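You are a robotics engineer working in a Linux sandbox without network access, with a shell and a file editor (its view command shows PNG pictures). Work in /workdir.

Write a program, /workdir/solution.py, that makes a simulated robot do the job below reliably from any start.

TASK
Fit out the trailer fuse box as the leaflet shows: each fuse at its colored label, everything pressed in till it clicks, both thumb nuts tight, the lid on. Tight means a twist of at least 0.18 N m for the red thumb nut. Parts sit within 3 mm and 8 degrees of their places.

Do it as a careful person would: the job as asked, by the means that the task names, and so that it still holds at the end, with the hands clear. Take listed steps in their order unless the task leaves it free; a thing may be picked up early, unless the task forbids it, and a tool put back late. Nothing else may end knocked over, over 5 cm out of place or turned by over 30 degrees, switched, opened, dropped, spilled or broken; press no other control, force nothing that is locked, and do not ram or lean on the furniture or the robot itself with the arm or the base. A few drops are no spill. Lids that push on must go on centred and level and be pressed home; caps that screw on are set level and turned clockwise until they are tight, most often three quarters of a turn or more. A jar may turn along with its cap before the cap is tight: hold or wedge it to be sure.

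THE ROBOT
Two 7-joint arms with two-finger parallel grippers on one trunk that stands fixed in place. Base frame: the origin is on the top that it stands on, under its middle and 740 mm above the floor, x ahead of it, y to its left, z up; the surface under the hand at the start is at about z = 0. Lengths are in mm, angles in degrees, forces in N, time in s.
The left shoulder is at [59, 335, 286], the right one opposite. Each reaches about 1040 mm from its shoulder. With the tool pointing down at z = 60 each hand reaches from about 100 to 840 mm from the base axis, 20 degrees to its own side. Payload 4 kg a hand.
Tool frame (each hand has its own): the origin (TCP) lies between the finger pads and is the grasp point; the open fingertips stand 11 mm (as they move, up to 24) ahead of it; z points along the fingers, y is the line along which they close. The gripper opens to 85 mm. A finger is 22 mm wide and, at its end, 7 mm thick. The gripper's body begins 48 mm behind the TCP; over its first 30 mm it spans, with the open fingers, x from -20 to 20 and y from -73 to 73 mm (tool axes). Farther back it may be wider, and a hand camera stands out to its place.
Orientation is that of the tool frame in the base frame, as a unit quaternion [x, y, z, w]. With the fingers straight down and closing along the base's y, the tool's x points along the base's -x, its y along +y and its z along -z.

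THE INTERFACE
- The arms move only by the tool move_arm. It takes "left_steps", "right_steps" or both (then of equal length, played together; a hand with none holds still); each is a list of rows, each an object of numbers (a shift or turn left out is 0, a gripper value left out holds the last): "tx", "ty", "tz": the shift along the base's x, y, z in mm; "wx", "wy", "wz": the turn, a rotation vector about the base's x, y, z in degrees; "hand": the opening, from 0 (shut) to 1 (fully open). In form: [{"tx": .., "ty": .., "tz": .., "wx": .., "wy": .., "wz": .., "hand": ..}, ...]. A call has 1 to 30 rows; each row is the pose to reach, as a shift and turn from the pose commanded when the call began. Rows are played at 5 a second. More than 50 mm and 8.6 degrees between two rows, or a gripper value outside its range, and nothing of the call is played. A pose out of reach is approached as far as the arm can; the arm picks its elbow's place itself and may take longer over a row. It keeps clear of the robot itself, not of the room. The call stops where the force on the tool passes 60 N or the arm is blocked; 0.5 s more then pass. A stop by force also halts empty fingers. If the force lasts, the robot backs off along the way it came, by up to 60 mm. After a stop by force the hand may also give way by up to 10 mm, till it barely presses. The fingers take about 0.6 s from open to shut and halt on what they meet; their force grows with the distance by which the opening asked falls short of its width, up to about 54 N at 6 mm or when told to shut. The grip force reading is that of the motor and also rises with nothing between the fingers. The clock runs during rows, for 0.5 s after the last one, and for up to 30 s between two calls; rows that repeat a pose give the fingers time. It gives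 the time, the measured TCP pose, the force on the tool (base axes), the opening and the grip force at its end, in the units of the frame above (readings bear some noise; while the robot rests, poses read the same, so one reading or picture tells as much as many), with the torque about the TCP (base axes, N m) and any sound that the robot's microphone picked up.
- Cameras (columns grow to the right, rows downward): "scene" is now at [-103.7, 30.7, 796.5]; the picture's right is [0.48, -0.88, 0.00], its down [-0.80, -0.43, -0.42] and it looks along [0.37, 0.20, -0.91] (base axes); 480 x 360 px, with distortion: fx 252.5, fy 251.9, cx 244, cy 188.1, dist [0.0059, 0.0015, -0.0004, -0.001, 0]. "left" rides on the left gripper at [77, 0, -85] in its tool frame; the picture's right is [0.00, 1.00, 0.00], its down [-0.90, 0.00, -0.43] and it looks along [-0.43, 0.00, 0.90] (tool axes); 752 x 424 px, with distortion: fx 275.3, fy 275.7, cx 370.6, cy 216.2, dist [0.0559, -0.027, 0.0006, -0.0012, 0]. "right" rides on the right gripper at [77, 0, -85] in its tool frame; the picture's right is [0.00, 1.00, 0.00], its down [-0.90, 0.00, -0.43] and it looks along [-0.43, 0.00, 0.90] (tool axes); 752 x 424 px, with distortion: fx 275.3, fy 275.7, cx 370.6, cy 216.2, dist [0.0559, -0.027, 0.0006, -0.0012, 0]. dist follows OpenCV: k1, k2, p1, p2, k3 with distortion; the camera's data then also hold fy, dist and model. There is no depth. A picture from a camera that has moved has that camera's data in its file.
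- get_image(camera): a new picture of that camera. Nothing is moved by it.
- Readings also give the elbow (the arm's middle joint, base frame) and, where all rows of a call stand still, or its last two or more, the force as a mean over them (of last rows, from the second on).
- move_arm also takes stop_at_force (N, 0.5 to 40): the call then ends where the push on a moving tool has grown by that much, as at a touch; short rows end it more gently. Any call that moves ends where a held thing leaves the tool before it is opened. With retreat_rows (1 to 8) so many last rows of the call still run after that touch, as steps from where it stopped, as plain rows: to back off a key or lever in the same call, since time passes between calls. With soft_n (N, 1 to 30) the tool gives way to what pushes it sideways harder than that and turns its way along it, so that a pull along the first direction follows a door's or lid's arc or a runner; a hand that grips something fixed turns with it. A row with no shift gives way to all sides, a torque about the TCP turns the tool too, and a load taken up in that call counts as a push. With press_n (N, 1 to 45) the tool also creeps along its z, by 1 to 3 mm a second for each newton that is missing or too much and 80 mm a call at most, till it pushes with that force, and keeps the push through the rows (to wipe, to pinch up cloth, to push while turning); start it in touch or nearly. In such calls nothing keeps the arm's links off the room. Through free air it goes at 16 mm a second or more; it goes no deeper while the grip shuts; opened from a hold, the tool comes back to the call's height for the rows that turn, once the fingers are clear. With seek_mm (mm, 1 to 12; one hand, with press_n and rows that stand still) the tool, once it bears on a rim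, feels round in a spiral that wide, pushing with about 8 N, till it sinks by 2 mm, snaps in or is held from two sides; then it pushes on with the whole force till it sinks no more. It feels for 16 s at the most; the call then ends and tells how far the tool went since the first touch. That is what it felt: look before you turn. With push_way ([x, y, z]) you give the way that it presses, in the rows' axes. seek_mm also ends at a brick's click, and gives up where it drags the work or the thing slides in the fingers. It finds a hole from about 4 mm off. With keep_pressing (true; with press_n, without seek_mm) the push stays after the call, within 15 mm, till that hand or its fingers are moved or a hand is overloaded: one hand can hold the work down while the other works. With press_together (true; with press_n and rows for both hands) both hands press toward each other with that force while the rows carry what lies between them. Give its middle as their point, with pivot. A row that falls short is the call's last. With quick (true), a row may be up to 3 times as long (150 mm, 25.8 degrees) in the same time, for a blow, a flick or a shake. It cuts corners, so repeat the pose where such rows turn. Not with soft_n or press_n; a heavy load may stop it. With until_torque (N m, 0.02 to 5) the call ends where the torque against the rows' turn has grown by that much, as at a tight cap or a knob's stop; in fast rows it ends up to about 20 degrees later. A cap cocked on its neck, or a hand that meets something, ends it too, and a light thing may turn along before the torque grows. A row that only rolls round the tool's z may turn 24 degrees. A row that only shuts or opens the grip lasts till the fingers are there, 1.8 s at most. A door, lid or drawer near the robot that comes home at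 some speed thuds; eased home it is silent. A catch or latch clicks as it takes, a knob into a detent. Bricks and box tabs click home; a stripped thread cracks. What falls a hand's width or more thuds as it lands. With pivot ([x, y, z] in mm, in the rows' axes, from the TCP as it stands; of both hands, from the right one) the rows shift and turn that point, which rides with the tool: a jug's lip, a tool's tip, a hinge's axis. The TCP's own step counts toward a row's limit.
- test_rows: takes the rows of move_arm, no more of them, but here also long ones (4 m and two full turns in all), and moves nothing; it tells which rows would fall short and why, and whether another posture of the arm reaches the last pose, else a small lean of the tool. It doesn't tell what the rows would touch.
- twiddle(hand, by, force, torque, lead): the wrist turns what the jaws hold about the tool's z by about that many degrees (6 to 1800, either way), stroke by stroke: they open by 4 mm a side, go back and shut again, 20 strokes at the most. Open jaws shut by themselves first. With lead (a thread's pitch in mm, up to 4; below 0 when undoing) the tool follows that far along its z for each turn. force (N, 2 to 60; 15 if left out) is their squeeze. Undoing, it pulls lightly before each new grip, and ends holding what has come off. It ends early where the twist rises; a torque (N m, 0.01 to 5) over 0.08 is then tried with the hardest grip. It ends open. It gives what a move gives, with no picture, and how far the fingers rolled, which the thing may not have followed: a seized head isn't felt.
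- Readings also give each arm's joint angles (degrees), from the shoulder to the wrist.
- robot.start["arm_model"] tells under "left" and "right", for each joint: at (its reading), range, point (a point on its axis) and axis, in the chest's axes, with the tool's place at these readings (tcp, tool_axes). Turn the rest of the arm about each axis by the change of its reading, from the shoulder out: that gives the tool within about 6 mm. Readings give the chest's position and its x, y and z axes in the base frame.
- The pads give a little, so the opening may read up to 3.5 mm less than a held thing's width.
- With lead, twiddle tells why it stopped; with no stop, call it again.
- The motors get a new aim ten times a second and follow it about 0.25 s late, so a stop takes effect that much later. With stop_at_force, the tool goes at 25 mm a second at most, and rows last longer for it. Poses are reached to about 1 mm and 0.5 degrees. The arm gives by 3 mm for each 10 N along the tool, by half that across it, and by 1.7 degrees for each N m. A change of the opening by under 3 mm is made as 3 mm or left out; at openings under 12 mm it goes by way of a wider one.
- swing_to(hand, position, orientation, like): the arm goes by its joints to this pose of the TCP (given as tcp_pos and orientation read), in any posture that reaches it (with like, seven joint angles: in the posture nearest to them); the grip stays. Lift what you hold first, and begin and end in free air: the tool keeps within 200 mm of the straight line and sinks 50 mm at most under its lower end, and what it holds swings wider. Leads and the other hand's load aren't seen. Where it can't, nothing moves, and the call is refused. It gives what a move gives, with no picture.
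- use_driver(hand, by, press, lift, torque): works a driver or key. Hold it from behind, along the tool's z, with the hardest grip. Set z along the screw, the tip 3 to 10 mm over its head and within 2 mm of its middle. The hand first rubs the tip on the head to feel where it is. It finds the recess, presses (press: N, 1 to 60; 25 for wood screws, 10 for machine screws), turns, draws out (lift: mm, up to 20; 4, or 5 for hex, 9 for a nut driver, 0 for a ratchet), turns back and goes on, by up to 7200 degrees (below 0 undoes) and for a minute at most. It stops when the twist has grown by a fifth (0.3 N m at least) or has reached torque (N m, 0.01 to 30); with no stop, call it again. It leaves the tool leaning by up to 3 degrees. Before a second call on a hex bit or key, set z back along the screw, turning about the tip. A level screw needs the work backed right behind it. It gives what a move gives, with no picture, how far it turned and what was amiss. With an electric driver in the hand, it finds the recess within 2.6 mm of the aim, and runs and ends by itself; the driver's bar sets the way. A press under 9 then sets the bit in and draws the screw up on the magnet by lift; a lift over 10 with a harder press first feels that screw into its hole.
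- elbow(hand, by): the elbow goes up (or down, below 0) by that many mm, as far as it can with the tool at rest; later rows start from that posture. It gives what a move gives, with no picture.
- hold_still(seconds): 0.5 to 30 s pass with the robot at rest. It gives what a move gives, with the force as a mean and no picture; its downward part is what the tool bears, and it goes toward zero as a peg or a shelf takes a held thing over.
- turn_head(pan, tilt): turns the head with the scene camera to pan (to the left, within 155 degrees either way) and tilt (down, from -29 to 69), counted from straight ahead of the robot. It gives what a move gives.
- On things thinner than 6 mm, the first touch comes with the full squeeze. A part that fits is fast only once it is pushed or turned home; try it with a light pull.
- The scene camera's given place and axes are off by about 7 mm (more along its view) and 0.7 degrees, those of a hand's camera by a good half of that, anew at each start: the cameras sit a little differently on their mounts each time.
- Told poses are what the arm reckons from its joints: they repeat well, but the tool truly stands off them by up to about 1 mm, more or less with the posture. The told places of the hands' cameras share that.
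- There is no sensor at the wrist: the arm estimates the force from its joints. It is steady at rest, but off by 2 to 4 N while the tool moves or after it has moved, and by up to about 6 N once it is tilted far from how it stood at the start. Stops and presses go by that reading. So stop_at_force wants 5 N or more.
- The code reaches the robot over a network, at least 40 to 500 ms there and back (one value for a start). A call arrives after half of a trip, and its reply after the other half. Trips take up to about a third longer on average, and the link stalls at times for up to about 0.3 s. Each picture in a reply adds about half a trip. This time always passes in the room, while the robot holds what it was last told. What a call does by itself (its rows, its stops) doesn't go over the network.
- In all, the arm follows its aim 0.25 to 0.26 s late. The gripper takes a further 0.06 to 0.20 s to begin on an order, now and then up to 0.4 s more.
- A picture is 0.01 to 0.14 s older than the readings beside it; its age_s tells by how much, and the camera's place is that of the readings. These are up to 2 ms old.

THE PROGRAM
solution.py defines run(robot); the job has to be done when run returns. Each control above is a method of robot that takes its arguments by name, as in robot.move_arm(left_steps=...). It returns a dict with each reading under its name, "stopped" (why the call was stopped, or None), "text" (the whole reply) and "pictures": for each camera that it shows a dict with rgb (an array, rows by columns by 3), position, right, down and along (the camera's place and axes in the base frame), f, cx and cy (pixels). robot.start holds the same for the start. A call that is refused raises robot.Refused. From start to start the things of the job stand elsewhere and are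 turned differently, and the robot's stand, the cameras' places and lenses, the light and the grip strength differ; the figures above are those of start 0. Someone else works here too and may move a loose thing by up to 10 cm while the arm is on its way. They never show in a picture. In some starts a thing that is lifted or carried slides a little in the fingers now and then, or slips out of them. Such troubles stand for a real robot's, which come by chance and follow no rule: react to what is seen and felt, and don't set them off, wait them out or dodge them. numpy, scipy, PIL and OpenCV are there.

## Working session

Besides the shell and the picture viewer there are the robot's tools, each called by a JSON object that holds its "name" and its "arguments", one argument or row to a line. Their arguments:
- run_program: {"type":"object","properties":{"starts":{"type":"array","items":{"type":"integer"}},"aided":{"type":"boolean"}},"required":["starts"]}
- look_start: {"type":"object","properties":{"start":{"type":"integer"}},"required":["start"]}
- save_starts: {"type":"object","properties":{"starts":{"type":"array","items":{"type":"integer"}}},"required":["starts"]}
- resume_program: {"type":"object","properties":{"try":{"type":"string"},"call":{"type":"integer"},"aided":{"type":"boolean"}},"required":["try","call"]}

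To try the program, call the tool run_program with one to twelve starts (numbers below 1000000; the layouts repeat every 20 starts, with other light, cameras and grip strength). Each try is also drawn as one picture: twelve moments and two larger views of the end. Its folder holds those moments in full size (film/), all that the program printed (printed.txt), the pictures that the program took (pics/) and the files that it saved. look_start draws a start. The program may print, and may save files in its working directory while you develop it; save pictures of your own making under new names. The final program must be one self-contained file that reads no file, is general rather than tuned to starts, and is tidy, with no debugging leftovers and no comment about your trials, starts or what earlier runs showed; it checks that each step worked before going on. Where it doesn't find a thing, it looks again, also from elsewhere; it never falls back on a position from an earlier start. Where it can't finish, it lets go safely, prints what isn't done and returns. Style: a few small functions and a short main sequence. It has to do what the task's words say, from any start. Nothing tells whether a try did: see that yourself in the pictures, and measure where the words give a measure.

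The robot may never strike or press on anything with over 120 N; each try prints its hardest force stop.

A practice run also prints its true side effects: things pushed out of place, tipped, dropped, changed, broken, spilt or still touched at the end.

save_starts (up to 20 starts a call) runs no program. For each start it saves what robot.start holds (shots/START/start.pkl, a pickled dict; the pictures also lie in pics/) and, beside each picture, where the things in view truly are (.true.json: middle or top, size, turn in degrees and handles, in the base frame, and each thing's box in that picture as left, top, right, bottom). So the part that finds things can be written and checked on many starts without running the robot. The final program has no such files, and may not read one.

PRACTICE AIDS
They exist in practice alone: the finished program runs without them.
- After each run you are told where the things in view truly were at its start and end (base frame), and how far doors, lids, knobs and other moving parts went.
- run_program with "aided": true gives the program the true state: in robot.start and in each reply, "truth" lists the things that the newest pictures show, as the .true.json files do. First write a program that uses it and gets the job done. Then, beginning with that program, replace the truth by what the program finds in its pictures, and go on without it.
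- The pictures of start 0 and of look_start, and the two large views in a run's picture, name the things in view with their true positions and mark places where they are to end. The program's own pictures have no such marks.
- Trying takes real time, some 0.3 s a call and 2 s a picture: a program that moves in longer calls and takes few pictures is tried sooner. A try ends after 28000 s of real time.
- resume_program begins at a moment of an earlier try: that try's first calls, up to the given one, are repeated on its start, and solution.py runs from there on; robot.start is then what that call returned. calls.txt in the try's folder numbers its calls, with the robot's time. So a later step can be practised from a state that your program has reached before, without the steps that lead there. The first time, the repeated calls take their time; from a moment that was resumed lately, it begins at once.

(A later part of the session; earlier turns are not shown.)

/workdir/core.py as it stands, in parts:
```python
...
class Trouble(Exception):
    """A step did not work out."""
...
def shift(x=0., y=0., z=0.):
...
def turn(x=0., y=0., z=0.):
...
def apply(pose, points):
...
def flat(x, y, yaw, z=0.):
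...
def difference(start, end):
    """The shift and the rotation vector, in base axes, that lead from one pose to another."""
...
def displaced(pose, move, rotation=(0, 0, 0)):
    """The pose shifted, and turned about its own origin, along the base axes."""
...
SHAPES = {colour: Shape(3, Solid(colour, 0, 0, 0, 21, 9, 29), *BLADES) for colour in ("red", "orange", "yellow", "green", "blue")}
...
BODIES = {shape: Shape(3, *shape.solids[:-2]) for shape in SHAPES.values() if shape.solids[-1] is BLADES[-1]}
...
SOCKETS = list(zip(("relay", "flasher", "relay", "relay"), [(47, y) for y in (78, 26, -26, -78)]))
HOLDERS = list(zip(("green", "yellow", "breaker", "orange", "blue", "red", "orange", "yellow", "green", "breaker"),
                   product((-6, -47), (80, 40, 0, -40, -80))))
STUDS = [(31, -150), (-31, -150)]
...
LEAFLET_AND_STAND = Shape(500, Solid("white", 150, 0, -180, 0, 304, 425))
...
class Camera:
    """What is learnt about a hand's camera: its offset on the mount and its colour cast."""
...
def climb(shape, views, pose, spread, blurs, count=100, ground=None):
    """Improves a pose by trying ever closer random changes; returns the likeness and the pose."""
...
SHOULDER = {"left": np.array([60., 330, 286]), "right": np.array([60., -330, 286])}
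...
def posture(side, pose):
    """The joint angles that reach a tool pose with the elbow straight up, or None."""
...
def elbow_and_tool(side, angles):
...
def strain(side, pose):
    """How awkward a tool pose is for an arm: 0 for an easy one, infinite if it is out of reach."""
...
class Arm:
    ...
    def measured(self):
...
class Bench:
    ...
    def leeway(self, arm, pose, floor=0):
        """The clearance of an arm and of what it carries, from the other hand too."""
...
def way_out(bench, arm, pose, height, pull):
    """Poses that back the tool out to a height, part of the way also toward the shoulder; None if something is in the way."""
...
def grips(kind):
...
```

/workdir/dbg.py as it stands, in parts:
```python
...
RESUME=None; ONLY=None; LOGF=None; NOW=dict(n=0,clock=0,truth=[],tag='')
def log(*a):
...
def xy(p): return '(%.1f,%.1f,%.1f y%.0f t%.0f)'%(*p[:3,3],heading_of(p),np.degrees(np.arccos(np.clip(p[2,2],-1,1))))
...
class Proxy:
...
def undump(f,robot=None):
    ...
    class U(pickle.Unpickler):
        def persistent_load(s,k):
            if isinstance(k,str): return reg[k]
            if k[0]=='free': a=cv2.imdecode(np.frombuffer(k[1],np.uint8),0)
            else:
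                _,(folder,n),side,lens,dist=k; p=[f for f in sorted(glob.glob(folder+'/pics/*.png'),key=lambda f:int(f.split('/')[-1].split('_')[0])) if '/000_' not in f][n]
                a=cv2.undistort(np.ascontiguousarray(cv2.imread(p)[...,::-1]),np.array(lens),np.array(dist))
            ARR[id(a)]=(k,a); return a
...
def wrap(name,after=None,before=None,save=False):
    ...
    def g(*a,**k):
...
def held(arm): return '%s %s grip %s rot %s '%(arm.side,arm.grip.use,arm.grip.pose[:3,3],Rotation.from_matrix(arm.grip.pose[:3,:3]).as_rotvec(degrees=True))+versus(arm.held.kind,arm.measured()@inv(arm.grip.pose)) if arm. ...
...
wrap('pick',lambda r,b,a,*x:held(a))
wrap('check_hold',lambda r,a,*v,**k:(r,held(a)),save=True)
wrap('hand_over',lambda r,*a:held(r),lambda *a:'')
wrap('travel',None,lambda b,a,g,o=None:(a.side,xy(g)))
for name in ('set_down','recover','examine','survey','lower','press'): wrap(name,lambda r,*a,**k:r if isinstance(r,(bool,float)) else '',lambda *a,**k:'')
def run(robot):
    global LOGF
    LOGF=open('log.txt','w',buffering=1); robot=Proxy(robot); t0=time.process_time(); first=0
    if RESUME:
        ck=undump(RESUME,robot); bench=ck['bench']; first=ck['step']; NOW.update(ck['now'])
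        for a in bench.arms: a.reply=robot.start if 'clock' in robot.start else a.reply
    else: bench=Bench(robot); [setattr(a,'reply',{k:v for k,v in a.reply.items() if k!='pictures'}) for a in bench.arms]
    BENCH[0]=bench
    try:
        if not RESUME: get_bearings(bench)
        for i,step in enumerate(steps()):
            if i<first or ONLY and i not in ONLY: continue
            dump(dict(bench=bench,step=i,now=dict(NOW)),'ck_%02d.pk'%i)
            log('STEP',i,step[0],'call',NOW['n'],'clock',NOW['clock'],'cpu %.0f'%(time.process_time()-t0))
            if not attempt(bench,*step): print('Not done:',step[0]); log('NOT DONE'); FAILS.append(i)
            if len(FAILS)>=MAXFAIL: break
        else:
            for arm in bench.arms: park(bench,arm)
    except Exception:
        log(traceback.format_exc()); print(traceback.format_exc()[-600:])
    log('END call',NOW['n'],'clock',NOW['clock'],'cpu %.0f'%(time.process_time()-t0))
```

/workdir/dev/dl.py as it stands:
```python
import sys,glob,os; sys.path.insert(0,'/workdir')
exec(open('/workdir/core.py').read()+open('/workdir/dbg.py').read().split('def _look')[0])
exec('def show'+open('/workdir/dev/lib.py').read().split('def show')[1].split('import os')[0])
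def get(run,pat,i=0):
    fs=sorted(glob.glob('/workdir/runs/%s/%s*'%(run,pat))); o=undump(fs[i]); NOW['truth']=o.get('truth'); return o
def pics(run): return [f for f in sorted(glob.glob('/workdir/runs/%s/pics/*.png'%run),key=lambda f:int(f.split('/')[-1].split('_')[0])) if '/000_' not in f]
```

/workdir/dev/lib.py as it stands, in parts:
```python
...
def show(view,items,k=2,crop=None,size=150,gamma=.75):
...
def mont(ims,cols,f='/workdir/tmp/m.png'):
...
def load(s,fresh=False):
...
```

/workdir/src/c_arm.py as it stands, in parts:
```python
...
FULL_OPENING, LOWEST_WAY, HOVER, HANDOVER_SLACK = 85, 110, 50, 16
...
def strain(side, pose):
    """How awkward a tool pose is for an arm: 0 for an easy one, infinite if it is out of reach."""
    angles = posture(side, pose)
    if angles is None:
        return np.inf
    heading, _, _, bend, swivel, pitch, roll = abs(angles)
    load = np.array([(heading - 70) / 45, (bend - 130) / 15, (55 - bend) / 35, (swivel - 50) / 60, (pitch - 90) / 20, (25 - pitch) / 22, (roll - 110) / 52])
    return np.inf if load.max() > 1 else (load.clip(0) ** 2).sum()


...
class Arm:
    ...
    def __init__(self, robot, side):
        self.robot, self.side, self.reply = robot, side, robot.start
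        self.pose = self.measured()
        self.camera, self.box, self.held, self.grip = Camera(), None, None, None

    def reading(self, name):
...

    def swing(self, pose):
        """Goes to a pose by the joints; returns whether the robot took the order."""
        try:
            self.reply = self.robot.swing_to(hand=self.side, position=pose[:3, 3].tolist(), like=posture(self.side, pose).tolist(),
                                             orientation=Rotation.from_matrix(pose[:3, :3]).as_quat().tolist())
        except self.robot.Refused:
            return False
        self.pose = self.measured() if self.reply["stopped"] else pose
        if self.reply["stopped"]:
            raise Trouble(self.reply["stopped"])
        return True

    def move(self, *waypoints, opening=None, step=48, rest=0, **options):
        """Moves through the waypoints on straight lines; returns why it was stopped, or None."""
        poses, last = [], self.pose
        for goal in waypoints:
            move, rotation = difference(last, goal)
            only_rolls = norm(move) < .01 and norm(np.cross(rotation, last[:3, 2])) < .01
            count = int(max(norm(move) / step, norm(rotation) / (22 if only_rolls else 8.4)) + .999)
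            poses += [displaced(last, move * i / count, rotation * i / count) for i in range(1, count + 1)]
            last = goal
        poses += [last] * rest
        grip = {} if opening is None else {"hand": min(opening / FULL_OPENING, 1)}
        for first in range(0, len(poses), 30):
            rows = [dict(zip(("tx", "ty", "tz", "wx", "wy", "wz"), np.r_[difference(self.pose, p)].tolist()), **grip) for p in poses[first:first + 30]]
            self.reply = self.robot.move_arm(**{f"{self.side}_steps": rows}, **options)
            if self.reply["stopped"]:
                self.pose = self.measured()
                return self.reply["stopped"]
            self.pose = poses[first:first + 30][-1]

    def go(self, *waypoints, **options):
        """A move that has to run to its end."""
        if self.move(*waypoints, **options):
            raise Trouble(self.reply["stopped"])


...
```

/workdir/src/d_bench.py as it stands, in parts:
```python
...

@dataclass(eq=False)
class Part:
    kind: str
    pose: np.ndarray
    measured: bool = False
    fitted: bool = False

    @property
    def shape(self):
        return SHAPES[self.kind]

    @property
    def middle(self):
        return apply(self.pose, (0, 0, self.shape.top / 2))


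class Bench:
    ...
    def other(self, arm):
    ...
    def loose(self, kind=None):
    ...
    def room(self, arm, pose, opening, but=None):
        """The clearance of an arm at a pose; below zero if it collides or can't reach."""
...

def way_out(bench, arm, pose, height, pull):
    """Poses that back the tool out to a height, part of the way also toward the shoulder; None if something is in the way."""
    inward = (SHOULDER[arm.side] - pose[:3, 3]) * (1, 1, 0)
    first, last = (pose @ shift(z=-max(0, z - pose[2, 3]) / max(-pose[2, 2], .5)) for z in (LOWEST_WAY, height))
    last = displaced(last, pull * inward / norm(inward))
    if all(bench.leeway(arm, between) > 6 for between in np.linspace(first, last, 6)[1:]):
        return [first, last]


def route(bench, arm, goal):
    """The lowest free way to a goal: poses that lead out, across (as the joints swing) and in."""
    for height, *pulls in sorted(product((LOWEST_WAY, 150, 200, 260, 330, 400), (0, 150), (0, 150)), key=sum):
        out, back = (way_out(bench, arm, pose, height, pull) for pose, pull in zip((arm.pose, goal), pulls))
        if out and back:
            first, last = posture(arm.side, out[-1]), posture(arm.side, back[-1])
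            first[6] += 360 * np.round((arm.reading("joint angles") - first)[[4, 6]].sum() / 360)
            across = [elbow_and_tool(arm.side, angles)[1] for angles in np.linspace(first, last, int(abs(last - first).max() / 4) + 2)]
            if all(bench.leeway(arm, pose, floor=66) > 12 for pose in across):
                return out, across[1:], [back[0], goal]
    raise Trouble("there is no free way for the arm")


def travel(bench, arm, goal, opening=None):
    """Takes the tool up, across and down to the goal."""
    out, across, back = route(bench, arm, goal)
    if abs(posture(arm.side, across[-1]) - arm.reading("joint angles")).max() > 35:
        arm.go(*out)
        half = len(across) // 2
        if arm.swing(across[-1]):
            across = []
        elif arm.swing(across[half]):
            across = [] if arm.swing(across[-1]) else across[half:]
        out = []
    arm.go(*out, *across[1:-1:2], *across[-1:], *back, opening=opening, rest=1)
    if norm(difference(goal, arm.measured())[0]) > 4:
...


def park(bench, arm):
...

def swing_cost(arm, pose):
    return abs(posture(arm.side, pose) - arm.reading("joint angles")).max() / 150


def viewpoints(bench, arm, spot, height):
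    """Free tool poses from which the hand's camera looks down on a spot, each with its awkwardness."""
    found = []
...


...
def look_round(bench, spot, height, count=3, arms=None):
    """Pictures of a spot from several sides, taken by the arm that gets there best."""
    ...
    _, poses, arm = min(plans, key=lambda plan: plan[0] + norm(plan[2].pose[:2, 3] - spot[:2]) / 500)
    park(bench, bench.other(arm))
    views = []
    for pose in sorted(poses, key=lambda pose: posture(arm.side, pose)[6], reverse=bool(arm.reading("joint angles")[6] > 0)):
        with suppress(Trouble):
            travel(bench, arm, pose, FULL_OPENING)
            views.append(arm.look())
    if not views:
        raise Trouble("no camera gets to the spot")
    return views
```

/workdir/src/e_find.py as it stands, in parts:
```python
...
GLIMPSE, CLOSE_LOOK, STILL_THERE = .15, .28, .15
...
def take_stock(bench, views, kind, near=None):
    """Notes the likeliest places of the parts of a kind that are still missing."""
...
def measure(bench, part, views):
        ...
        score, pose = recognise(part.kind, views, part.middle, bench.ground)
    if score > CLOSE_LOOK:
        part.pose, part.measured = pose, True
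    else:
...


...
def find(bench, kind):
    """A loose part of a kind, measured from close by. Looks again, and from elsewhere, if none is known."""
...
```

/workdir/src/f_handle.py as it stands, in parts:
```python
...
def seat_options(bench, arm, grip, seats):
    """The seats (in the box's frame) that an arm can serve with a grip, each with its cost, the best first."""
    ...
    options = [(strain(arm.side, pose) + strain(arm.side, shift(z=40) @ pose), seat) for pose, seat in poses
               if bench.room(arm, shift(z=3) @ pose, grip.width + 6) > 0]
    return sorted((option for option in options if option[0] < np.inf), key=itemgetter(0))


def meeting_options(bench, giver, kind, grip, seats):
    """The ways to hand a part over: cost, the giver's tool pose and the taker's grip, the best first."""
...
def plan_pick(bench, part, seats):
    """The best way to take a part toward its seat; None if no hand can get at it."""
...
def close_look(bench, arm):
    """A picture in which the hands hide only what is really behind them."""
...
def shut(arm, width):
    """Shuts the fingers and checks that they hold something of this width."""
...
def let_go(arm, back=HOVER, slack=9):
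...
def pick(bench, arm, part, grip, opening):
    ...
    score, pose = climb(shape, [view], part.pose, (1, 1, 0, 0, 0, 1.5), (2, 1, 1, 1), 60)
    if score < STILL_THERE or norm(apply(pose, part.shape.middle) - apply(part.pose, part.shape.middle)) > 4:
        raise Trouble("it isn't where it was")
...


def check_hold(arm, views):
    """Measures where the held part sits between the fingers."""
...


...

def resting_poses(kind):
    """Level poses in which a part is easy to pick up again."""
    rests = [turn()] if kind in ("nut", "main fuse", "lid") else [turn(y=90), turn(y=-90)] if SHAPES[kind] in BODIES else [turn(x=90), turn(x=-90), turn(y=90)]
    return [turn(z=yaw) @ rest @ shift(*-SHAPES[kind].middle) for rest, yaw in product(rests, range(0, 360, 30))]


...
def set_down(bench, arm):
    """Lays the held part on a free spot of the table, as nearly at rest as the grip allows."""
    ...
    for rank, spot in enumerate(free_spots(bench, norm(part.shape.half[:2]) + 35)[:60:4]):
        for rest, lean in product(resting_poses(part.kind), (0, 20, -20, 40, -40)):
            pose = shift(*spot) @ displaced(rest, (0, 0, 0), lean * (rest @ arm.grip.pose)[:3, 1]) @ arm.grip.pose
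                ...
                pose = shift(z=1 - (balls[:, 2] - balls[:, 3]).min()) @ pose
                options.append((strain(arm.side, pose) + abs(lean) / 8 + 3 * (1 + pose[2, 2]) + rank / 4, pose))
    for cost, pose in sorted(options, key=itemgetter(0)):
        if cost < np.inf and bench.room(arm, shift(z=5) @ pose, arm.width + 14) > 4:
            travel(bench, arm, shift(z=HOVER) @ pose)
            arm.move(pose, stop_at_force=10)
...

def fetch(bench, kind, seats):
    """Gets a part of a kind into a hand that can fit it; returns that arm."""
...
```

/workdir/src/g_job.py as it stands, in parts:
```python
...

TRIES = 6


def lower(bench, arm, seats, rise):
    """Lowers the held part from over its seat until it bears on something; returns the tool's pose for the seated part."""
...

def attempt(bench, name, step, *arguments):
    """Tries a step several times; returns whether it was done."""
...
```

```bash
cd /workdir; cat runs/017_start0/probe.txt
```

```text
0 0 0 80:-0.1,0.2,79.9[1,2,0] 78:0.3,-0.1,77.7[1,2,1] 76:0.3,0.6,76.9[2,1,3] 74:0.2,0.5,76.5[2,0,5] 72:0.1,0.5,76.5[2,-0,7] 70:0.1,0.6,76.0[2,-1,9] 68:0.4,0.6,75.3[1,-1,11] 66:0.1,1.1,73.2[1,-1,12]
0 -1 0 80:-0.5,-1.3,79.9[1,-0,2] 78:-0.5,-1.3,77.9[0,0,2] 76:0.0,-0.8,77.1[3,1,4] 74:0.4,-1.1,76.8[2,-0,6] 72:0.4,-0.9,76.3[2,-1,8] 70:0.4,-0.4,75.6[2,-2,10] 68:0.3,-0.4,74.8[2,-2,12]
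0 -2 0 80:0.0,-2.1,80.1[-0,-0,0] 78:-0.2,-2.0,78.2[1,-0,1] 76:-0.1,-2.1,75.7[0,0,1] 74:-0.2,-2.0,73.7[1,0,1] 72:0.0,-1.9,71.8[1,1,2] 70:0.3,-1.6,71.5[1,1,4] 68:0.2,-1.6,71.5[1,0,6] 66:0.3,-1.6,71.5[0,-3,10] 64:0.3,-1.6,71.5[1,-2,12]
0 -3 0 80:0.2,-2.8,79.9[0,2,2] 78:0.1,-2.7,77.7[1,1,2] 76:0.2,-2.8,75.6[1,0,1] 74:0.2,-2.7,73.9[1,1,0] 72:0.1,-2.8,72.2[1,-0,1] 70:0.2,-2.6,72.2[1,-1,4] 68:0.3,-1.7,71.4[1,0,5] 66:0.3,-1.8,71.4[0,-1,8] 64:0.3,-1.8,71.4[0,-2,11]
0 2 0 80:0.1,2.0,80.1[-1,-1,-1] 78:-0.1,2.1,78.3[-1,-0,-0] 76:-0.3,2.0,76.0[-0,-0,-2] 74:0.0,2.1,74.0[0,-0,-1] 72:-0.2,1.9,72.2[0,-0,-1] 70:0.0,1.7,71.3[0,-2,2] 68:0.1,1.5,71.0[0,-3,4] 66:0.1,1.5,71.0[-0,-6,8] 64:0.1,1.5,71.1[-0,-7,12]
-1.5 0 0 80:-1.3,0.0,79.7[0,-2,2] 78:-0.9,0.2,77.8[1,-2,2] 76:0.0,-0.2,77.0[2,-2,2] 74:0.0,0.1,76.7[2,-3,5] 72:0.0,0.2,76.2[2,-2,6] 70:0.0,0.4,75.8[2,-2,8] 68:0.1,0.5,75.4[2,-3,10] 66:0.0,1.3,73.3[2,-3,9] 64:0.0,1.4,73.2[2,-5,12]
-2.5 0 0 80:-2.5,0.0,79.8[-1,-0,1] 78:-2.2,0.4,79.0[-1,-0,4] 76:-2.2,0.5,79.0[-1,-2,7] 74:-2.1,0.7,79.0[-2,-3,9] 72:-2.2,0.7,79.0[-1,-3,12]
2 0 0 80:1.8,-0.4,79.9[-1,-0,1] 78:1.6,-0.2,78.0[-1,-0,1] 76:0.8,0.4,77.1[-2,-0,3] 74:0.9,0.5,76.6[-3,-1,6] 72:0.8,0.5,76.3[-3,-2,8] 70:0.7,0.7,75.7[-3,-3,10] 68:0.7,0.9,75.3[-4,-4,11]
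0 0 4 80:0.4,0.0,79.9[0,0,2] 78:0.3,-0.3,77.8[1,-1,2] 76:0.7,-0.3,77.9[2,0,5] 74:0.7,-0.1,77.9[2,-2,8] 72:0.6,-0.2,77.8[2,-2,10] 70:0.5,0.5,75.7[2,-0,10] 68:0.5,0.6,75.7[2,-3,13]
```

```bash
cd /workdir/dev && cat > t23.py <<'E'
from dl import *
P=pickle.load(open('/workdir/runs/016_start0/probe.pk','rb'))
def jac(side,q):
    t=elbow_and_tool(side,q)[1]
    return np.transpose([np.r_[difference(t,elbow_and_tool(side,q+d))] for d in np.eye(7)*.1])*10  # mm/deg, deg/deg
np.set_printoptions(precision=2)
for side,cmd,meas,F,M,q in P:
    J=jac(side,q); tau=J[:3].T@F*180/np.pi/1000+J[3:].T@M
    print(np.r_[difference(cmd,meas)],F,'tau',tau,'dq',q-posture(side,cmd))
def res(x):
    k=np.array([x[0]]*4+[x[1]]*3); r=[]
    for side,cmd,meas,F,M,q in P:
        J=jac(side,q); tau=J[:3].T@(F+x[2:5])*180/np.pi/1000+J[3:].T@M
        r+=list((J@np.degrees(tau/k)-np.r_[difference(cmd,meas)])*(1,1,1,3,3,3))
    return r
s=least_squares(res,[600,400,0,0,0]); print(s.x,np.reshape(s.fun,(-1,6)).std(0))
E
python t23.py
```

```text
Traceback (most recent call last):
  File "/workdir/dev/t23.py", line 8, in <module>
    J=jac(side,q); tau=J[:3].T@F*180/np.pi/1000+J[3:].T@M
  File "/workdir/dev/t23.py", line 5, in jac
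    return np.transpose([np.r_[difference(t,elbow_and_tool(side,q+d))] for d in np.eye(7)*.1])*10  # mm/deg, deg/deg
                               ~~~~~~~~~~^^^^^^^^^^^^^^^^^^^^^^^^^^^^
  File "<string>", line 51, in difference
TypeError: tuple indices must be integers or slices, not tuple
```

```bash
cd /workdir/dev && sed -i 's/elbow_and_tool(side,q+d))/elbow_and_tool(side,q+d)[1])/' t23.py && python t23.py
```

```text
[ 0.   -0.2   5.1   0.32 -0.    0.08] [-0.1  2.   4.8] tau [ 0.52 -3.7  -0.2  -2.3   0.09 -0.69  0.09] dq [-0.9  -0.59 -2.1   0.41  1.92 -0.13 -0.72]
[ 0.   -0.2  10.1   0.24 -0.08  0.08] [-0.9 -1.4 11.8] tau [ 0.41 -7.5  -0.18 -2.81  0.09  0.49  0.09] dq [-0.9  -0.9  -2.1   0.15  1.92  0.45 -0.72]
[ 0.    0.   13.5   0.24 -0.08  0.08] [-1.4 -3.1 16.5] tau [  0.43 -10.13  -0.2   -3.34   0.1    1.16   0.1 ] dq [-0.9  -1.06 -2.1  -0.14  1.92  1.   -0.72]
[ 0.83  2.28 13.5   0.89 -0.24  0.08] [ 0.9  1.4 13.7] tau [-0.24 -9.51  0.22 -4.81  0.31 -0.61  0.08] dq [-0.9  -1.16 -2.2   0.12  2.02  0.24 -0.82]
[ 1.45  4.67 13.4   1.46 -0.32  0.08] [ 2.7  6.5 11. ] tau [-0.47 -9.14  0.34 -6.6   0.38 -2.57  0.06] dq [-1.   -1.27 -2.2   0.31  2.02 -0.54 -0.82]
[ 1.85  5.57 13.3   1.52 -0.33 -0.08] [ 2.9  7.9 10. ] tau [-0.36 -8.85  0.31 -6.84  0.38 -2.99  0.04] dq [-1.   -1.23 -2.2   0.27  1.93 -0.55 -0.73]
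[ 3.61  1.36 13.2   0.73 -0.24 -0.24] [ 3.4  0.2 13. ] tau [-2.05 -9.04  1.76 -4.5   1.24 -0.52  0.09] dq [-1.16 -1.06 -2.1   0.13  2.02  0.24 -0.76]
[ 0.2  -0.4   4.2   0.41  0.24 -0.08] [1.2 2.4 3.2] tau [-0.26 -2.95  0.28 -2.3   0.29 -1.07  0.07] dq [-1.1  -0.49 -2.3   0.41  1.92 -0.23 -0.72]
[635.26 383.37  -3.47 -10.99   6.86] [0.74 0.39 0.54 0.54 0.33 0.19]
```

```bash
cd /workdir; cd dev && cat > t24.py <<'E'
from dl import *
o=get('016_start0','a_*measure*',-1); b,part,views=o['args']; print(part.kind,len(views))
s,p=climb(part.shape, views, part.pose, (8, 8, 0, 0, 0, 4), (4, 4, 3, 3, 2, 2, 1, 1)); print(s,xy(p),p[:3,3])
mont([show(v,[(part.shape,p)],1) for v in views],2)
E
python t24.py
```

```text
lid 3
0.04162098480868739 (198.7,655.3,0.0 y134 t0) [198.7 655.3   0. ]
```

View /workdir/tmp/m.png

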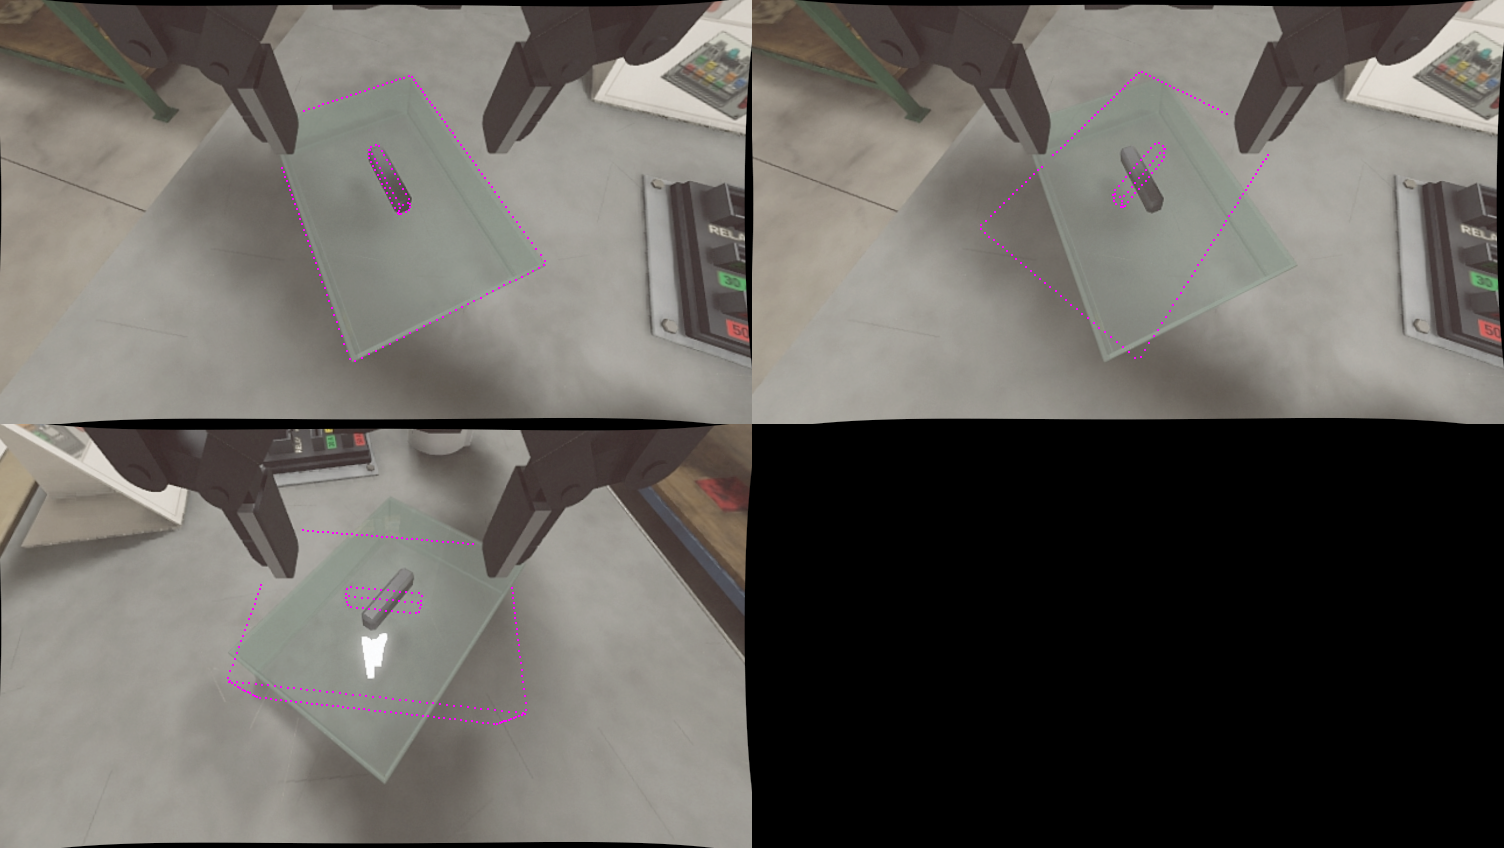

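```bash
cd /workdir && ls runs/016_start0/pics | head -8; ls runs/016_start0/pics/*.png | wc -l; grep -c " look " runs/016_start0/log.txt; python - <<'E'
s=open('dbg.py').read()
s=s.replace("if '/000_' not in f][n]","if '/000_' not in f]; p=p[n+len(p)-open(folder+'/log.txt').read().count(' look ')]")
open('dbg.py','w').write(s)
E
cd dev; python t24.py
```

```text
077_right.json
077_right.png
081_right.json
081_right.png
091_right.json
091_right.png
102_right.json
102_right.png
91
90
lid 3
0.21156003695710104 (198.4,656.1,0.0 y134 t0) [198.4 656.1   0. ]
```

```bash
cd /workdir/dev && cat > t25.py <<'E'
from dl import *
ims=[]
for i,f in enumerate(sorted(glob.glob('/workdir/runs/015_start0/a_*check_hold*'))):
    o=undump(f); arm,views=o['args']
    if arm.held.kind!='flasher': continue
    pose=arm.measured()@inv(arm.grip.pose); print(f[-20:],arm.side,arm.width,[v.side for v in views])
    for v in views: ims.append(show(v,[(arm.held.shape,pose)],2,crop=apply(pose,(0,0,8)),size=300,gamma=.6))
mont(ims,5)
E
python t25.py
```

```text
a_0153_check_hold.pk right 30.4 ['left', 'right']
a_0160_check_hold.pk left 28.5 ['left', 'right']
a_0249_check_hold.pk left 28.1 ['left', 'right']
a_0256_check_hold.pk right 27.7 ['left', 'right']
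a_0261_check_hold.pk right 27.7 ['right']
```

View /workdir/tmp/m.png

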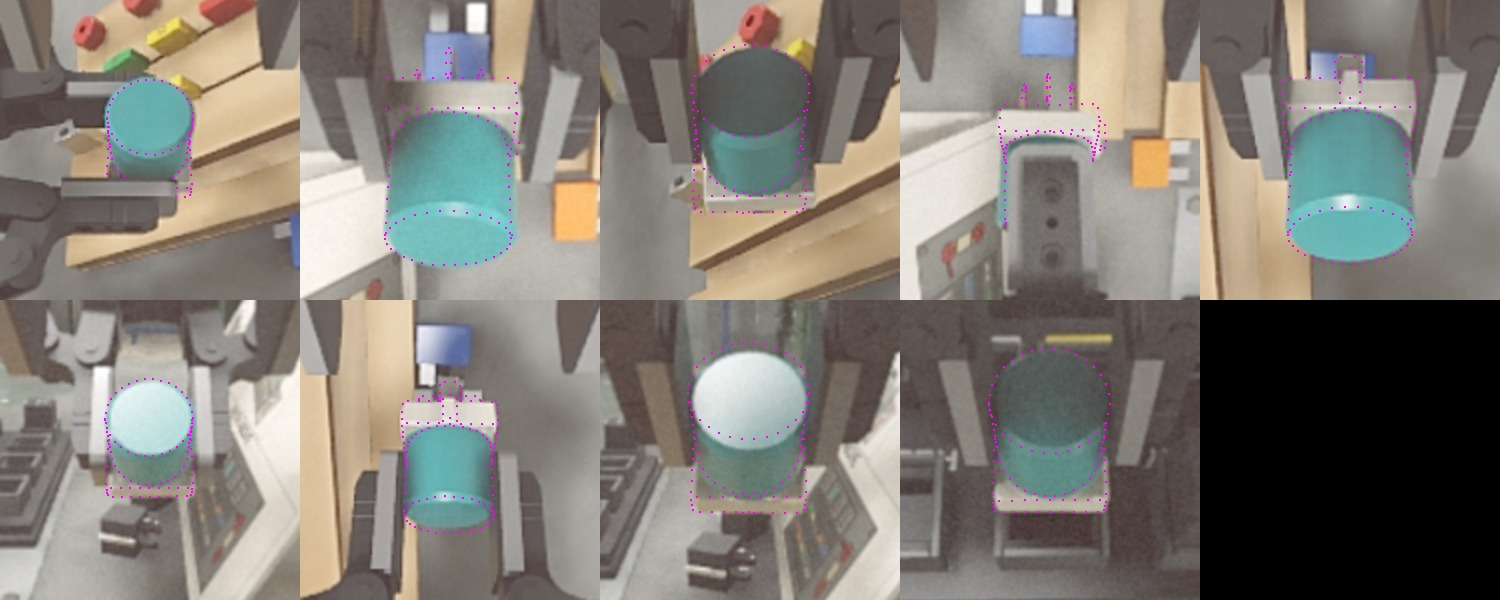

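```bash
cd /workdir/dev && cat > t26.py <<'E'
from lib import *
import json
for s in range(20):
    f='/workdir/dev/cache_%d.pk'%s
    T={}
    for j in glob.glob('/workdir/shots/%d/pics/*.true.json'%s):
        d=json.load(open(j)); d=d['things'] if isinstance(d,dict) else d
        for t in d: T[t['name']]=t
    mf=T.get('main fuse'); line='%d mf %s %s'%(s,mf and mf['centre'][:2],mf and mf['yaw'])
    if os.path.exists(f):
        rack,leaf,k=pickle.load(open(f,'rb')); box=k[0][0]; line+=' box %s rel rack %s '%(xy(box),xy(inv(box)@rack))
        for kind,place in SOCKETS+HOLDERS+[('main fuse',(0,-150)),('lid',(0,0))]:
            z={'main fuse':30,'lid':12}.get(kind,35); c=[min(strain(side,box@flat(*place,90*(kind=='main fuse'),z)@g.pose) for g in grips(kind)[:2]) for side in SHOULDER]
            line+='%s%d'%('LR'[np.argmin(c)],min(10*min(c),99))+('*' if max(c)<np.inf else '')+' '
    print(line)
E
python t26.py
```

```text
0 mf [207.0, -10.0] 0.0 box (249.7,270.6,0.0 y0.1) rel rack (33.4,-339.1,0.0 y-0.2) L8 R0* R0* R0* R5 R0 R0 R0 R0 R3 R0 R0 R0 R0 R0* R0 
1 mf [207.0, -10.0] 0.0 box (250.1,270.4,0.0 y0.1) rel rack (37.0,-336.8,0.0 y0.3) L8 R0* R0* R0* R5 R0 R0 R0 R0 R3 R0 R0 R0 R0 R0* R0 
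2 mf [307.0, -10.0] 0.0
3 mf [307.0, -10.0] 0.0 box (350.1,270.9,0.0 y0.1) rel rack (32.4,-341.0,0.0 y-0.6) L0 L0* L0* L0* L1 L1* R0* R0* R0* L7 R1* R0* R0* R0* L0* L0* 
4 mf [206.0, -21.0] -2.0 box (249.0,270.6,0.0 y-0.0) rel rack (33.4,-353.1,-0.0 y-2.7) L8 R0* R0* R0* R5 R0 R0 R0 R0 R3 R0 R0 R0 R0 R0* R0 
5 mf [307.0, -60.0] 0.0 box (350.2,220.0,0.0 y0.0) rel rack (15.0,-346.0,0.0 y10.5) L0* L0* L0* L0* L1* R0* R0* R0* L0* R0* R0* R0* R0* R0* L0* L0* 
6 mf [307.0, -10.0] 0.0 box (350.2,270.3,0.0 y-0.0) rel rack (31.3,-340.9,0.0 y-0.2) L0 L0* L0* L0* L1 L1* R0* R0* R0* L7 R1* R0* R0* R0* L0* L0* 
7 mf [307.0, -10.0] 0.0 box (349.4,270.4,0.0 y-0.0) rel rack (33.9,-340.5,0.0 y0.1) L0 L0* L0* L0* L1 L1* R0* R0* R0* L7 R1* R0* R0* R0* L0* L0* 
8 mf [212.0, -395.0] 17.0 box (349.9,-30.9,0.0 y-0.1) rel rack (-46.3,-399.6,0.0 y16.9) L0* L0* L0* L0* L0* L0* L0* L0* L0* L0* L0* L0* L0* L0* L0* L0* 
9 mf [307.0, -410.0] 0.0 box (350.0,-130.0,0.0 y-0.0) rel rack (32.2,-338.5,0.0 y0.3) L0* L0* L0* L0* L0* L0* L0* L0* L0* L0* L0* L0* L0* L0* L0* L0* 
10 mf [316.0, -89.0] 0.0
11 mf [307.0, -10.0] 0.0 box (350.2,270.3,0.0 y-0.1) rel rack (33.2,-338.1,0.0 y0.2) L0 L0* L0* L0* L1 L1* R0* R0* R0* L7 R1* R0* R0* R0* L0* L0* 
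12 mf [278.0, -372.0] 12.0 box (349.8,-29.8,0.0 y-0.0) rel rack (10.8,-380.8,0.0 y11.3) L0* L0* L0* L0* L0* L0* L0* L0* L0* L0* L0* L0* L0* L0* L0* L0* 
13 mf [240.0, -443.0] -9.0
14 mf [307.0, -10.0] 0.0
15 mf [260.0, -20.0] -3.0
16 mf [307.0, -10.0] 0.0
17 mf [317.0, -21.0] 1.0
18 mf [207.0, -10.0] 0.0
19 mf [139.0, -12.0] -45.0 box (368.0,155.0,0.0 y-45.0) rel rack (36.8,-339.5,-0.0 y-0.1) L0* L0* L0* L0* L0* L0* L0* L0* L0* L0* L0* R0* R0* R0* L0* L0* 
```

```bash
cd /workdir && grep -A1 "> set_down" runs/015_start0/log.txt | grep travel | head -8; cd dev; cat > t27.py <<'E'
from dl import *
o=get('015_start0','a_0086*check_hold*'); b=o['bench']; arm=b.arms[0]; b.arms[1].reply=dict(b.arms[1].reply,right_tcp_pos=[290,-600,330])
print(b.leeway(arm,arm.pose),b.leeway(arm,arm.pose,66),xy(b.fixtures[LEAFLET_AND_STAND]))
for h in (110,150,200,260): print(h,[bool(way_out(b,arm,arm.pose,h,p)) for p in (0,150)])
seat=arm.box@flat(47,78,0,35)@arm.grip.pose; print(posture('left',seat),norm(seat[:3,3]-310*seat[:3,2]-SHOULDER['left']))
E
python t27.py
```

```text
 > travel ('left', '(450.7,-240.1,88.8 y179 t131)')
 > travel ('left', '(450.7,-240.1,88.8 y179 t131)')
 > travel ('left', '(450.7,-240.1,88.8 y179 t131)')
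 > travel ('left', '(473.4,-207.8,91.8 y-150 t133)')
 > travel ('left', '(473.4,-207.8,91.8 y-150 t133)')
 > travel ('left', '(473.4,-207.8,91.8 y-150 t133)')
 > travel ('left', '(479.7,-26.0,85.8 y-150 t150)')
 > travel ('left', '(486.9,-25.3,80.6 y-120 t180)')
26.320357074025253 26.320357074025253 (434.1,251.8,0.0 y-0 t62)
110 [True, True]
150 [True, True]
200 [True, True]
260 [True, True]
[ -4.5  20.3   0.  142.8   0.   16.9   4.4] 255.27802336626428
```

```bash
cd /workdir && mkdir -p old && cp -r src old/src1 && python - <<'E'
s=open('src/c_arm.py').read()
a=s.index("    def swing(self, pose):"); b=s.index("    def move(self")
s=s[:a]+'''    def note(self, reply):
        self.reply = reply
        self.clicked |= "snap" in str(reply.get("heard")) or "click" in str(reply.get("heard"))
        return reply["stopped"]

    def swing(self, pose, like=None):
        """Goes to a pose by the joints; returns whether the robot took the order."""
        try:
            stopped = self.note(self.robot.swing_to(hand=self.side, position=pose[:3, 3].tolist(), like=list(posture(self.side, pose) if like is None else like),
                                                    orientation=Rotation.from_matrix(pose[:3, :3]).as_quat().tolist()))
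        except self.robot.Refused:
            return False
        self.pose = self.measured() if stopped else pose
        if stopped:
            raise Trouble(stopped)
        return True

    def relax(self):
        """Aims at the pose that the tool really has, which takes off any push."""
        self.pose = self.measured()
        self.swing(self.pose, self.reading("joint angles"))

'''+s[b:]
s=s.replace('''            self.reply = self.robot.move_arm(**{f"{self.side}_steps": rows}, **options)
            if self.reply["stopped"]:
                self.pose = self.measured()
                return self.reply["stopped"]
''','''            stopped = self.note(self.robot.move_arm(**{f"{self.side}_steps": rows}, **options))
            if stopped:
                self.relax()
                return stopped
''')
s=s.replace('''        if self.move(*waypoints, **options):
            raise Trouble(self.reply["stopped"])
''','''        stopped = self.move(*waypoints, **options)
        if stopped:
            raise Trouble(stopped)
''')
s=s.replace("self.camera, self.box, self.held, self.grip = Camera(), None, None, None","self.camera, self.box, self.held, self.grip, self.clicked = Camera(), None, None, None, False")
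s=s.replace("return np.inf if load.max() > 1 else (load.clip(0) ** 2).sum()","return np.inf if load.max() > 1 else (load.clip(0) ** 2 + 3 * load.clip(0) ** 8).sum()")
open('src/c_arm.py','w').write(s)

s=open('src/d_bench.py').read()
a=s.index("def way_out("); b=s.index("def travel(")
s=s[:a]+'''def way_out(bench, arm, pose, height, pull):
    """Poses that back the tool out to a height, part of the way also toward the shoulder, and the least leeway between them."""
    inward = (SHOULDER[arm.side] - pose[:3, 3]) * (1, 1, 0)
    first, last = (pose @ shift(z=-max(0, z - pose[2, 3]) / max(-pose[2, 2], .5)) for z in (LOWEST_WAY, height))
    last = displaced(last, pull * inward / norm(inward))
    return [first, last], min(bench.leeway(arm, between) for between in np.linspace(first, last, 6)[1:])


def route(bench, arm, goal):
    """The lowest free way to a goal, else the least tight one, or None: poses that lead out, across (as the joints swing) and in."""
    best, ends = (-6, None), lru_cache(None)(lambda end, height, pull: way_out(bench, arm, (arm.pose, goal)[end], height, pull))
    for height, *pulls in sorted(product((LOWEST_WAY, 150, 200, 260, 330, 400), (0, 150, -100), (0, 150, -100)), key=lambda way: np.abs(way).sum()):
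        (out, one), (back, other) = (ends(end, height, pull) for end, pull in enumerate(pulls))
        if min(one, other) - 6 > best[0]:
            first, last = posture(arm.side, out[-1]), posture(arm.side, back[-1])
            first[6] += 360 * np.round((arm.reading("joint angles") - first)[[4, 6]].sum() / 360)
            across = [elbow_and_tool(arm.side, angles)[1] for angles in np.linspace(first, last, int(abs(last - first).max() / 4) + 2)]
            spare = min(one - 6, other - 6, *(bench.leeway(arm, pose, floor=66) - 12 for pose in across))
            best = max(best, (spare, (out, across[1:], [back[0], goal])), key=itemgetter(0))
            if spare > 0:
                break
    return best[1]


'''+s[b:]
s=s.replace("    out, across, back = route(bench, arm, goal)\n","""    way = route(bench, arm, goal)
    if not way:
        raise Trouble("there is no free way for the arm")
    out, across, back = way
""")
a=s.index("def swing_cost("); b=s.index("def viewpoints(")
s=s[:a]+s[b:]
s=s.replace('''    if not views:
        raise Trouble("no camera gets to the spot")
    return views''','''    return views''')
s=s.replace('''    park(bench, bench.other(arm))
    views = []
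''','''    views = []
    if poses:
        park(bench, bench.other(arm))
''')
open('src/d_bench.py','w').write(s)

s=open('src/e_find.py').read()
s=s.replace('''    if score > CLOSE_LOOK:
        part.pose''','''    if score > CLOSE_LOOK / (2 if part.kind == "lid" else 1):
        part.pose''')
open('src/e_find.py','w').write(s)

s=open('src/f_handle.py').read()
a=s.index("def check_hold("); b=s.index("def resting_poses(")
s=s[:a]+'''def still_holds(arm):
    return arm.width > arm.grip.width - 4.5


def check_hold(arm, views):
    """Looks whether the held part has slid between the pads, and if so, notes where it sits now."""
    if not still_holds(arm):
        raise Trouble("it slipped out of the fingers")
    tool, shape = arm.measured(), arm.held.shape
    expected, axes = tool @ inv(arm.grip.pose), np.kron(np.eye(2), tool[:3, :3].T)
    settled = climb(shape, views, expected, np.diag((.4, .4, .4, 0, 0, 0)) @ axes, (1, 1), 40)[0]
    starts = [displaced(expected, (0, 0, -drop)) for drop in (0, 5)]
    score, pose = max((climb(shape, views, start, np.diag((2, .4, 2, 0, 5, 0)) @ axes, (3, 2, 2, 1, 1, 1)) for start in starts), key=itemgetter(0))
    if score > settled + SLID:
        arm.grip = replace(arm.grip, pose=inv(pose) @ tool)
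    return settled, score, inv(expected) @ pose


def check_key(arm, views):
    """Tells from the views to which side the held flasher has its key."""
    poses = [arm.measured() @ inv(arm.grip.pose) @ turn(z=roll) for roll in (0, 90, 180, 270)]
    scores = [climb(arm.held.shape, views, pose, (.5, .5, .5, 0, 0, 0), (1, 1, 1), 40)[0] for pose in poses]
    arm.grip = replace(arm.grip, pose=inv(poses[np.argmax(np.add(scores, (.01, 0, 0, 0)))]) @ arm.measured())
    return scores


def hand_over(bench, giver, meeting, grip):
    """Lets the other hand take the part by its top."""
    taker, part = bench.other(giver), giver.held
    travel(bench, giver, meeting)
    travel(bench, taker, meeting @ inv(giver.grip.pose) @ grip.pose @ shift(z=-HOVER), 50)
    check_hold(giver, [close_look(bench, arm) for arm in bench.arms])
    goal = giver.measured() @ inv(giver.grip.pose) @ grip.pose
    taker.go(goal @ shift(z=-30), opening=grip.width + HANDOVER_SLACK, rest=1)
    taker.go(goal, stop_at_force=12, rest=1)
    shut(taker, grip.width)
    taker.held, taker.grip = part, grip
    let_go(giver, slack=24)
    if part.kind == "flasher":
        check_key(taker, [close_look(bench, arm) for arm in bench.arms])
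    park(bench, giver)


'''+s[b:]
s=s.replace('''    return [turn(z=yaw) @ rest @ shift(*-SHAPES[kind].middle) for rest, yaw in product(rests, range(0, 360, 30))]''',
'''    return [(cost, turn(z=yaw) @ rest @ shift(*-SHAPES[kind].middle)) for cost, rest in [(0, rest) for rest in rests] + [(9, turn())] for yaw in range(0, 360, 30)]''')
s=s.replace("for rest, lean in product(resting_poses(part.kind), (0, 20, -20, 40, -40)):","for (cost, rest), lean in product(resting_poses(part.kind), (0, 20, -20, 40, -40)):")
s=s.replace("options.append((strain(arm.side, pose) + abs(lean)","options.append((cost + strain(arm.side, pose) + abs(lean)")
s=s.replace("arm.width + 14) > 4:\n            travel","arm.width + 14) > 4 and route(bench, arm, shift(z=HOVER) @ pose):\n            travel")
a=s.index("def fetch(")
s=s[:a]+'''def take(bench, kind, seats):
    """Picks up a part of a kind, or else the neighbour that is in the way."""
    part = find(bench, kind)
    plan = plan_pick(bench, part, seats)
    if not plan:
        part = min(bench.loose(), key=lambda other: (other is part, norm(other.middle - part.middle)))
        plan = part.measured and plan_pick(bench, part, [])
    if not plan:
        raise Trouble("no hand gets at it")
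    pick(bench, plan[0], part, *plan[1:])


def fetch(bench, kind, seats):
    """Gets a part of a kind into a hand that can fit it; returns that arm."""
    for _ in range(10):
        arm = next((arm for arm in bench.arms if arm.held), None)
        use = arm and arm.held.kind == kind and arm.grip.use
        meeting = use == "hand over" and next(meeting_options(bench, arm, kind, arm.grip, seats), None)
        if not arm:
            take(bench, kind, seats)
        elif use == "fit" and seat_options(bench, arm, arm.grip, seats):
            return arm
        elif meeting:
            hand_over(bench, arm, *meeting[1:])
        else:
            set_down(bench, arm)
    raise Trouble("it doesn't come to lie well")


def recover(bench):
    """After a trouble: backs the hands off, and looks for what they have lost."""
    for arm in sorted(bench.arms, key=lambda arm: arm.held is not None):
        arm.relax()
        if arm.held:
            arm.move(opening=0, rest=2)
        if arm.held and still_holds(arm):
            arm.move(shift(z=max(0, LOWEST_WAY - arm.pose[2, 3])) @ arm.pose, step=20)
            arm.grip = replace(arm.grip, cost=arm.grip.cost + 1, use=arm.grip.use if arm.held.troubles % 3 < 2 else "shift")
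            arm.held.troubles += 1
        elif arm.pose[2, 3] < 320:
            lost, spot = arm.held, arm.pose[:3, 3] * (1, 1, 0)
            let_go(arm)
            if lost:
                bench.blanks = []
                take_stock(bench, look_round(bench, spot, 230), lost.kind, spot)
'''
s=s.replace("replace(arm.grip, cost=arm.grip.cost + 1, use=","replace(arm.grip, use=")
s=s.replace("@dataclass(eq=False)\nclass Grip:","SLID = .06\n\n\n@dataclass(eq=False)\nclass Grip:")
s=s.replace("if bench.room(arm, shift(z=3) @ pose, grip.width + 6) > 0]","if bench.room(arm, shift(z=3) @ pose, grip.width + 6) > (-2 if arm.held else 0)]")
s=s.replace("if score < STILL_THERE or","if score < STILL_THERE / (2 if part.kind == \"lid\" else 1) or")
open('src/f_handle.py','w').write(s)

s=open('src/d_bench.py').read()
s=s.replace("    fitted: bool = False\n","    fitted: bool = False\n    troubles: int = 0\n")
open('src/d_bench.py','w').write(s)

s=open('src/g_job.py').read()
a=s.index("def lower("); b=s.index("def attempt(")
s=s[:a]+'''def bring(bench, kind, seats, rise):
    """Fetches a part and holds it closely over its seat; returns the arm and the seat."""
    arm = fetch(bench, kind, seats)
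    seat = arm.box @ seat_options(bench, arm, arm.grip, seats)[0][1]
    park(bench, bench.other(arm))
    travel(bench, arm, shift(z=rise + 10) @ seat @ arm.grip.pose)
    check_hold(arm, [close_look(bench, arm)])
    arm.go(shift(z=rise) @ seat @ arm.grip.pose, rest=1)
    arm.clicked = False
    return arm, seat


def height_over(arm, seat):
    """How far the held part is above its seat."""
    return (arm.measured() @ inv(arm.grip.pose))[2, 3] - seat[2, 3]


def push(arm, force, rows=25):
    """Pushes straight down, giving way to all sides; a hard push goes on harder until it clicks."""
    stopped = arm.move(rest=rows, press_n=force, soft_n=2, push_way=[0, 0, -1])
    for _ in range(5):
        if force < HARD or stopped or arm.clicked or arm.reading("force")[2] > 52:
            break
        stopped = arm.move(shift(z=-2) @ arm.pose, rest=1)
    arm.relax()


def feel_in(arm, force):
    """Feels round for the opening."""
    arm.move(rest=2, press_n=force, seek_mm=4, push_way=[0, 0, -1])
    arm.relax()


def finish(bench, arm, seat):
    bench.parts.append(Part(arm.held.kind, seat, measured=True, fitted=True))
    let_go(arm)


def plug_in(bench, kind, place):
    arm, seat = bring(bench, kind, [flat(*place, yaw, 35) for yaw in ((0, 180) if SHAPES[kind] in BODIES else (0,))], 20)
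    if arm.held.troubles:
        feel_in(arm, 12)
    push(arm, HARD)
    if not arm.clicked:
        raise Trouble("it didn't click in")
    finish(bench, arm, seat)


def lay_main_fuse(bench):
    arm, seat = bring(bench, "main fuse", [flat(0, STUDS[0][1], yaw, 30) for yaw in (90, -90)], 14)
    push(arm, 10, 12)
    if height_over(arm, seat) > 2.5:
        feel_in(arm, 10)
    if height_over(arm, seat) > 2.5:
        raise Trouble("it didn't go over the studs")
    finish(bench, arm, seat)


def screw_on(bench, stud):
    arm, seat = bring(bench, "nut", [flat(*stud, yaw, 39) for yaw in range(0, 360, 45)], 5)
    push(arm, 8, 10)
    if height_over(arm, seat) > 1.5:
        feel_in(arm, 8)
    if height_over(arm, seat) > 1.5:
        raise Trouble("it didn't go onto the stud")
    for _ in range(6):
        if arm.note(bench.robot.twiddle(hand=arm.side, by=1800, torque=.3, lead=.25)):
            break
    arm.relax()
    finish(bench, arm, shift(z=-7) @ seat)


def close_lid(bench):
    arm, seat = bring(bench, "lid", [flat(0, 0, yaw, 12) for yaw in (0, 180)], 62)
    arm.go(shift(z=14) @ seat @ arm.grip.pose, step=15, stop_at_force=15)
    push(arm, 12, 12)
    if height_over(arm, seat) > 7:
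        feel_in(arm, 12)
    push(arm, HARD)
    if not arm.clicked and height_over(arm, seat) > 1.5:
        raise Trouble("it didn't go on")
    finish(bench, arm, seat)


'''+s[b:]
s=s.replace("TRIES = 6","TRIES, HARD = 6, 45")
open('src/g_job.py','w').write(s)
s=open('dbg.py').read()
s=s.replace("wrap('check_hold',lambda r,a,*v,**k:(r,held(a)),save=True)","wrap('check_hold',lambda r,a,*v,**k:'%.2f %.2f %s%s '%(*r[:2],*difference(np.eye(4),r[2]))+held(a),save=True)\nwrap('check_key',lambda r,*a:np.array(r)*100,save=True)")
s=s.replace("lambda r,*a:held(r),lambda *a:'')","None,lambda *a:'')").replace("'survey','lower','press')","'survey','push','feel_in')")
s=s.replace("for a in bench.arms: a.reply=","for a in bench.arms: a.clicked=False; a.reply=")
open('dbg.py','w').write(s)
E
cat > cfg.py <<'E'
TRIES=3; MAXFAIL=3; RESUME='/workdir/runs/015_start0/ck_00.pk'
_ta=take
def take(bench,kind,seats):
    if kind=='relay' and not any(abs(p.middle[0]-398)+abs(p.middle[1]-166)<30 for p in bench.parts) and not any(p.fitted for p in bench.parts):
        bench.parts=[p for p in bench.parts if p.middle[0]<600]+[Part('relay',flat(398,166,0,14)@turn(y=90)@shift(z=-13))]
    _ta(bench,kind,seats)
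E
sh build.sh "dbg.py cfg.py"; python -c "import solution"
```

```text
(no output)
```

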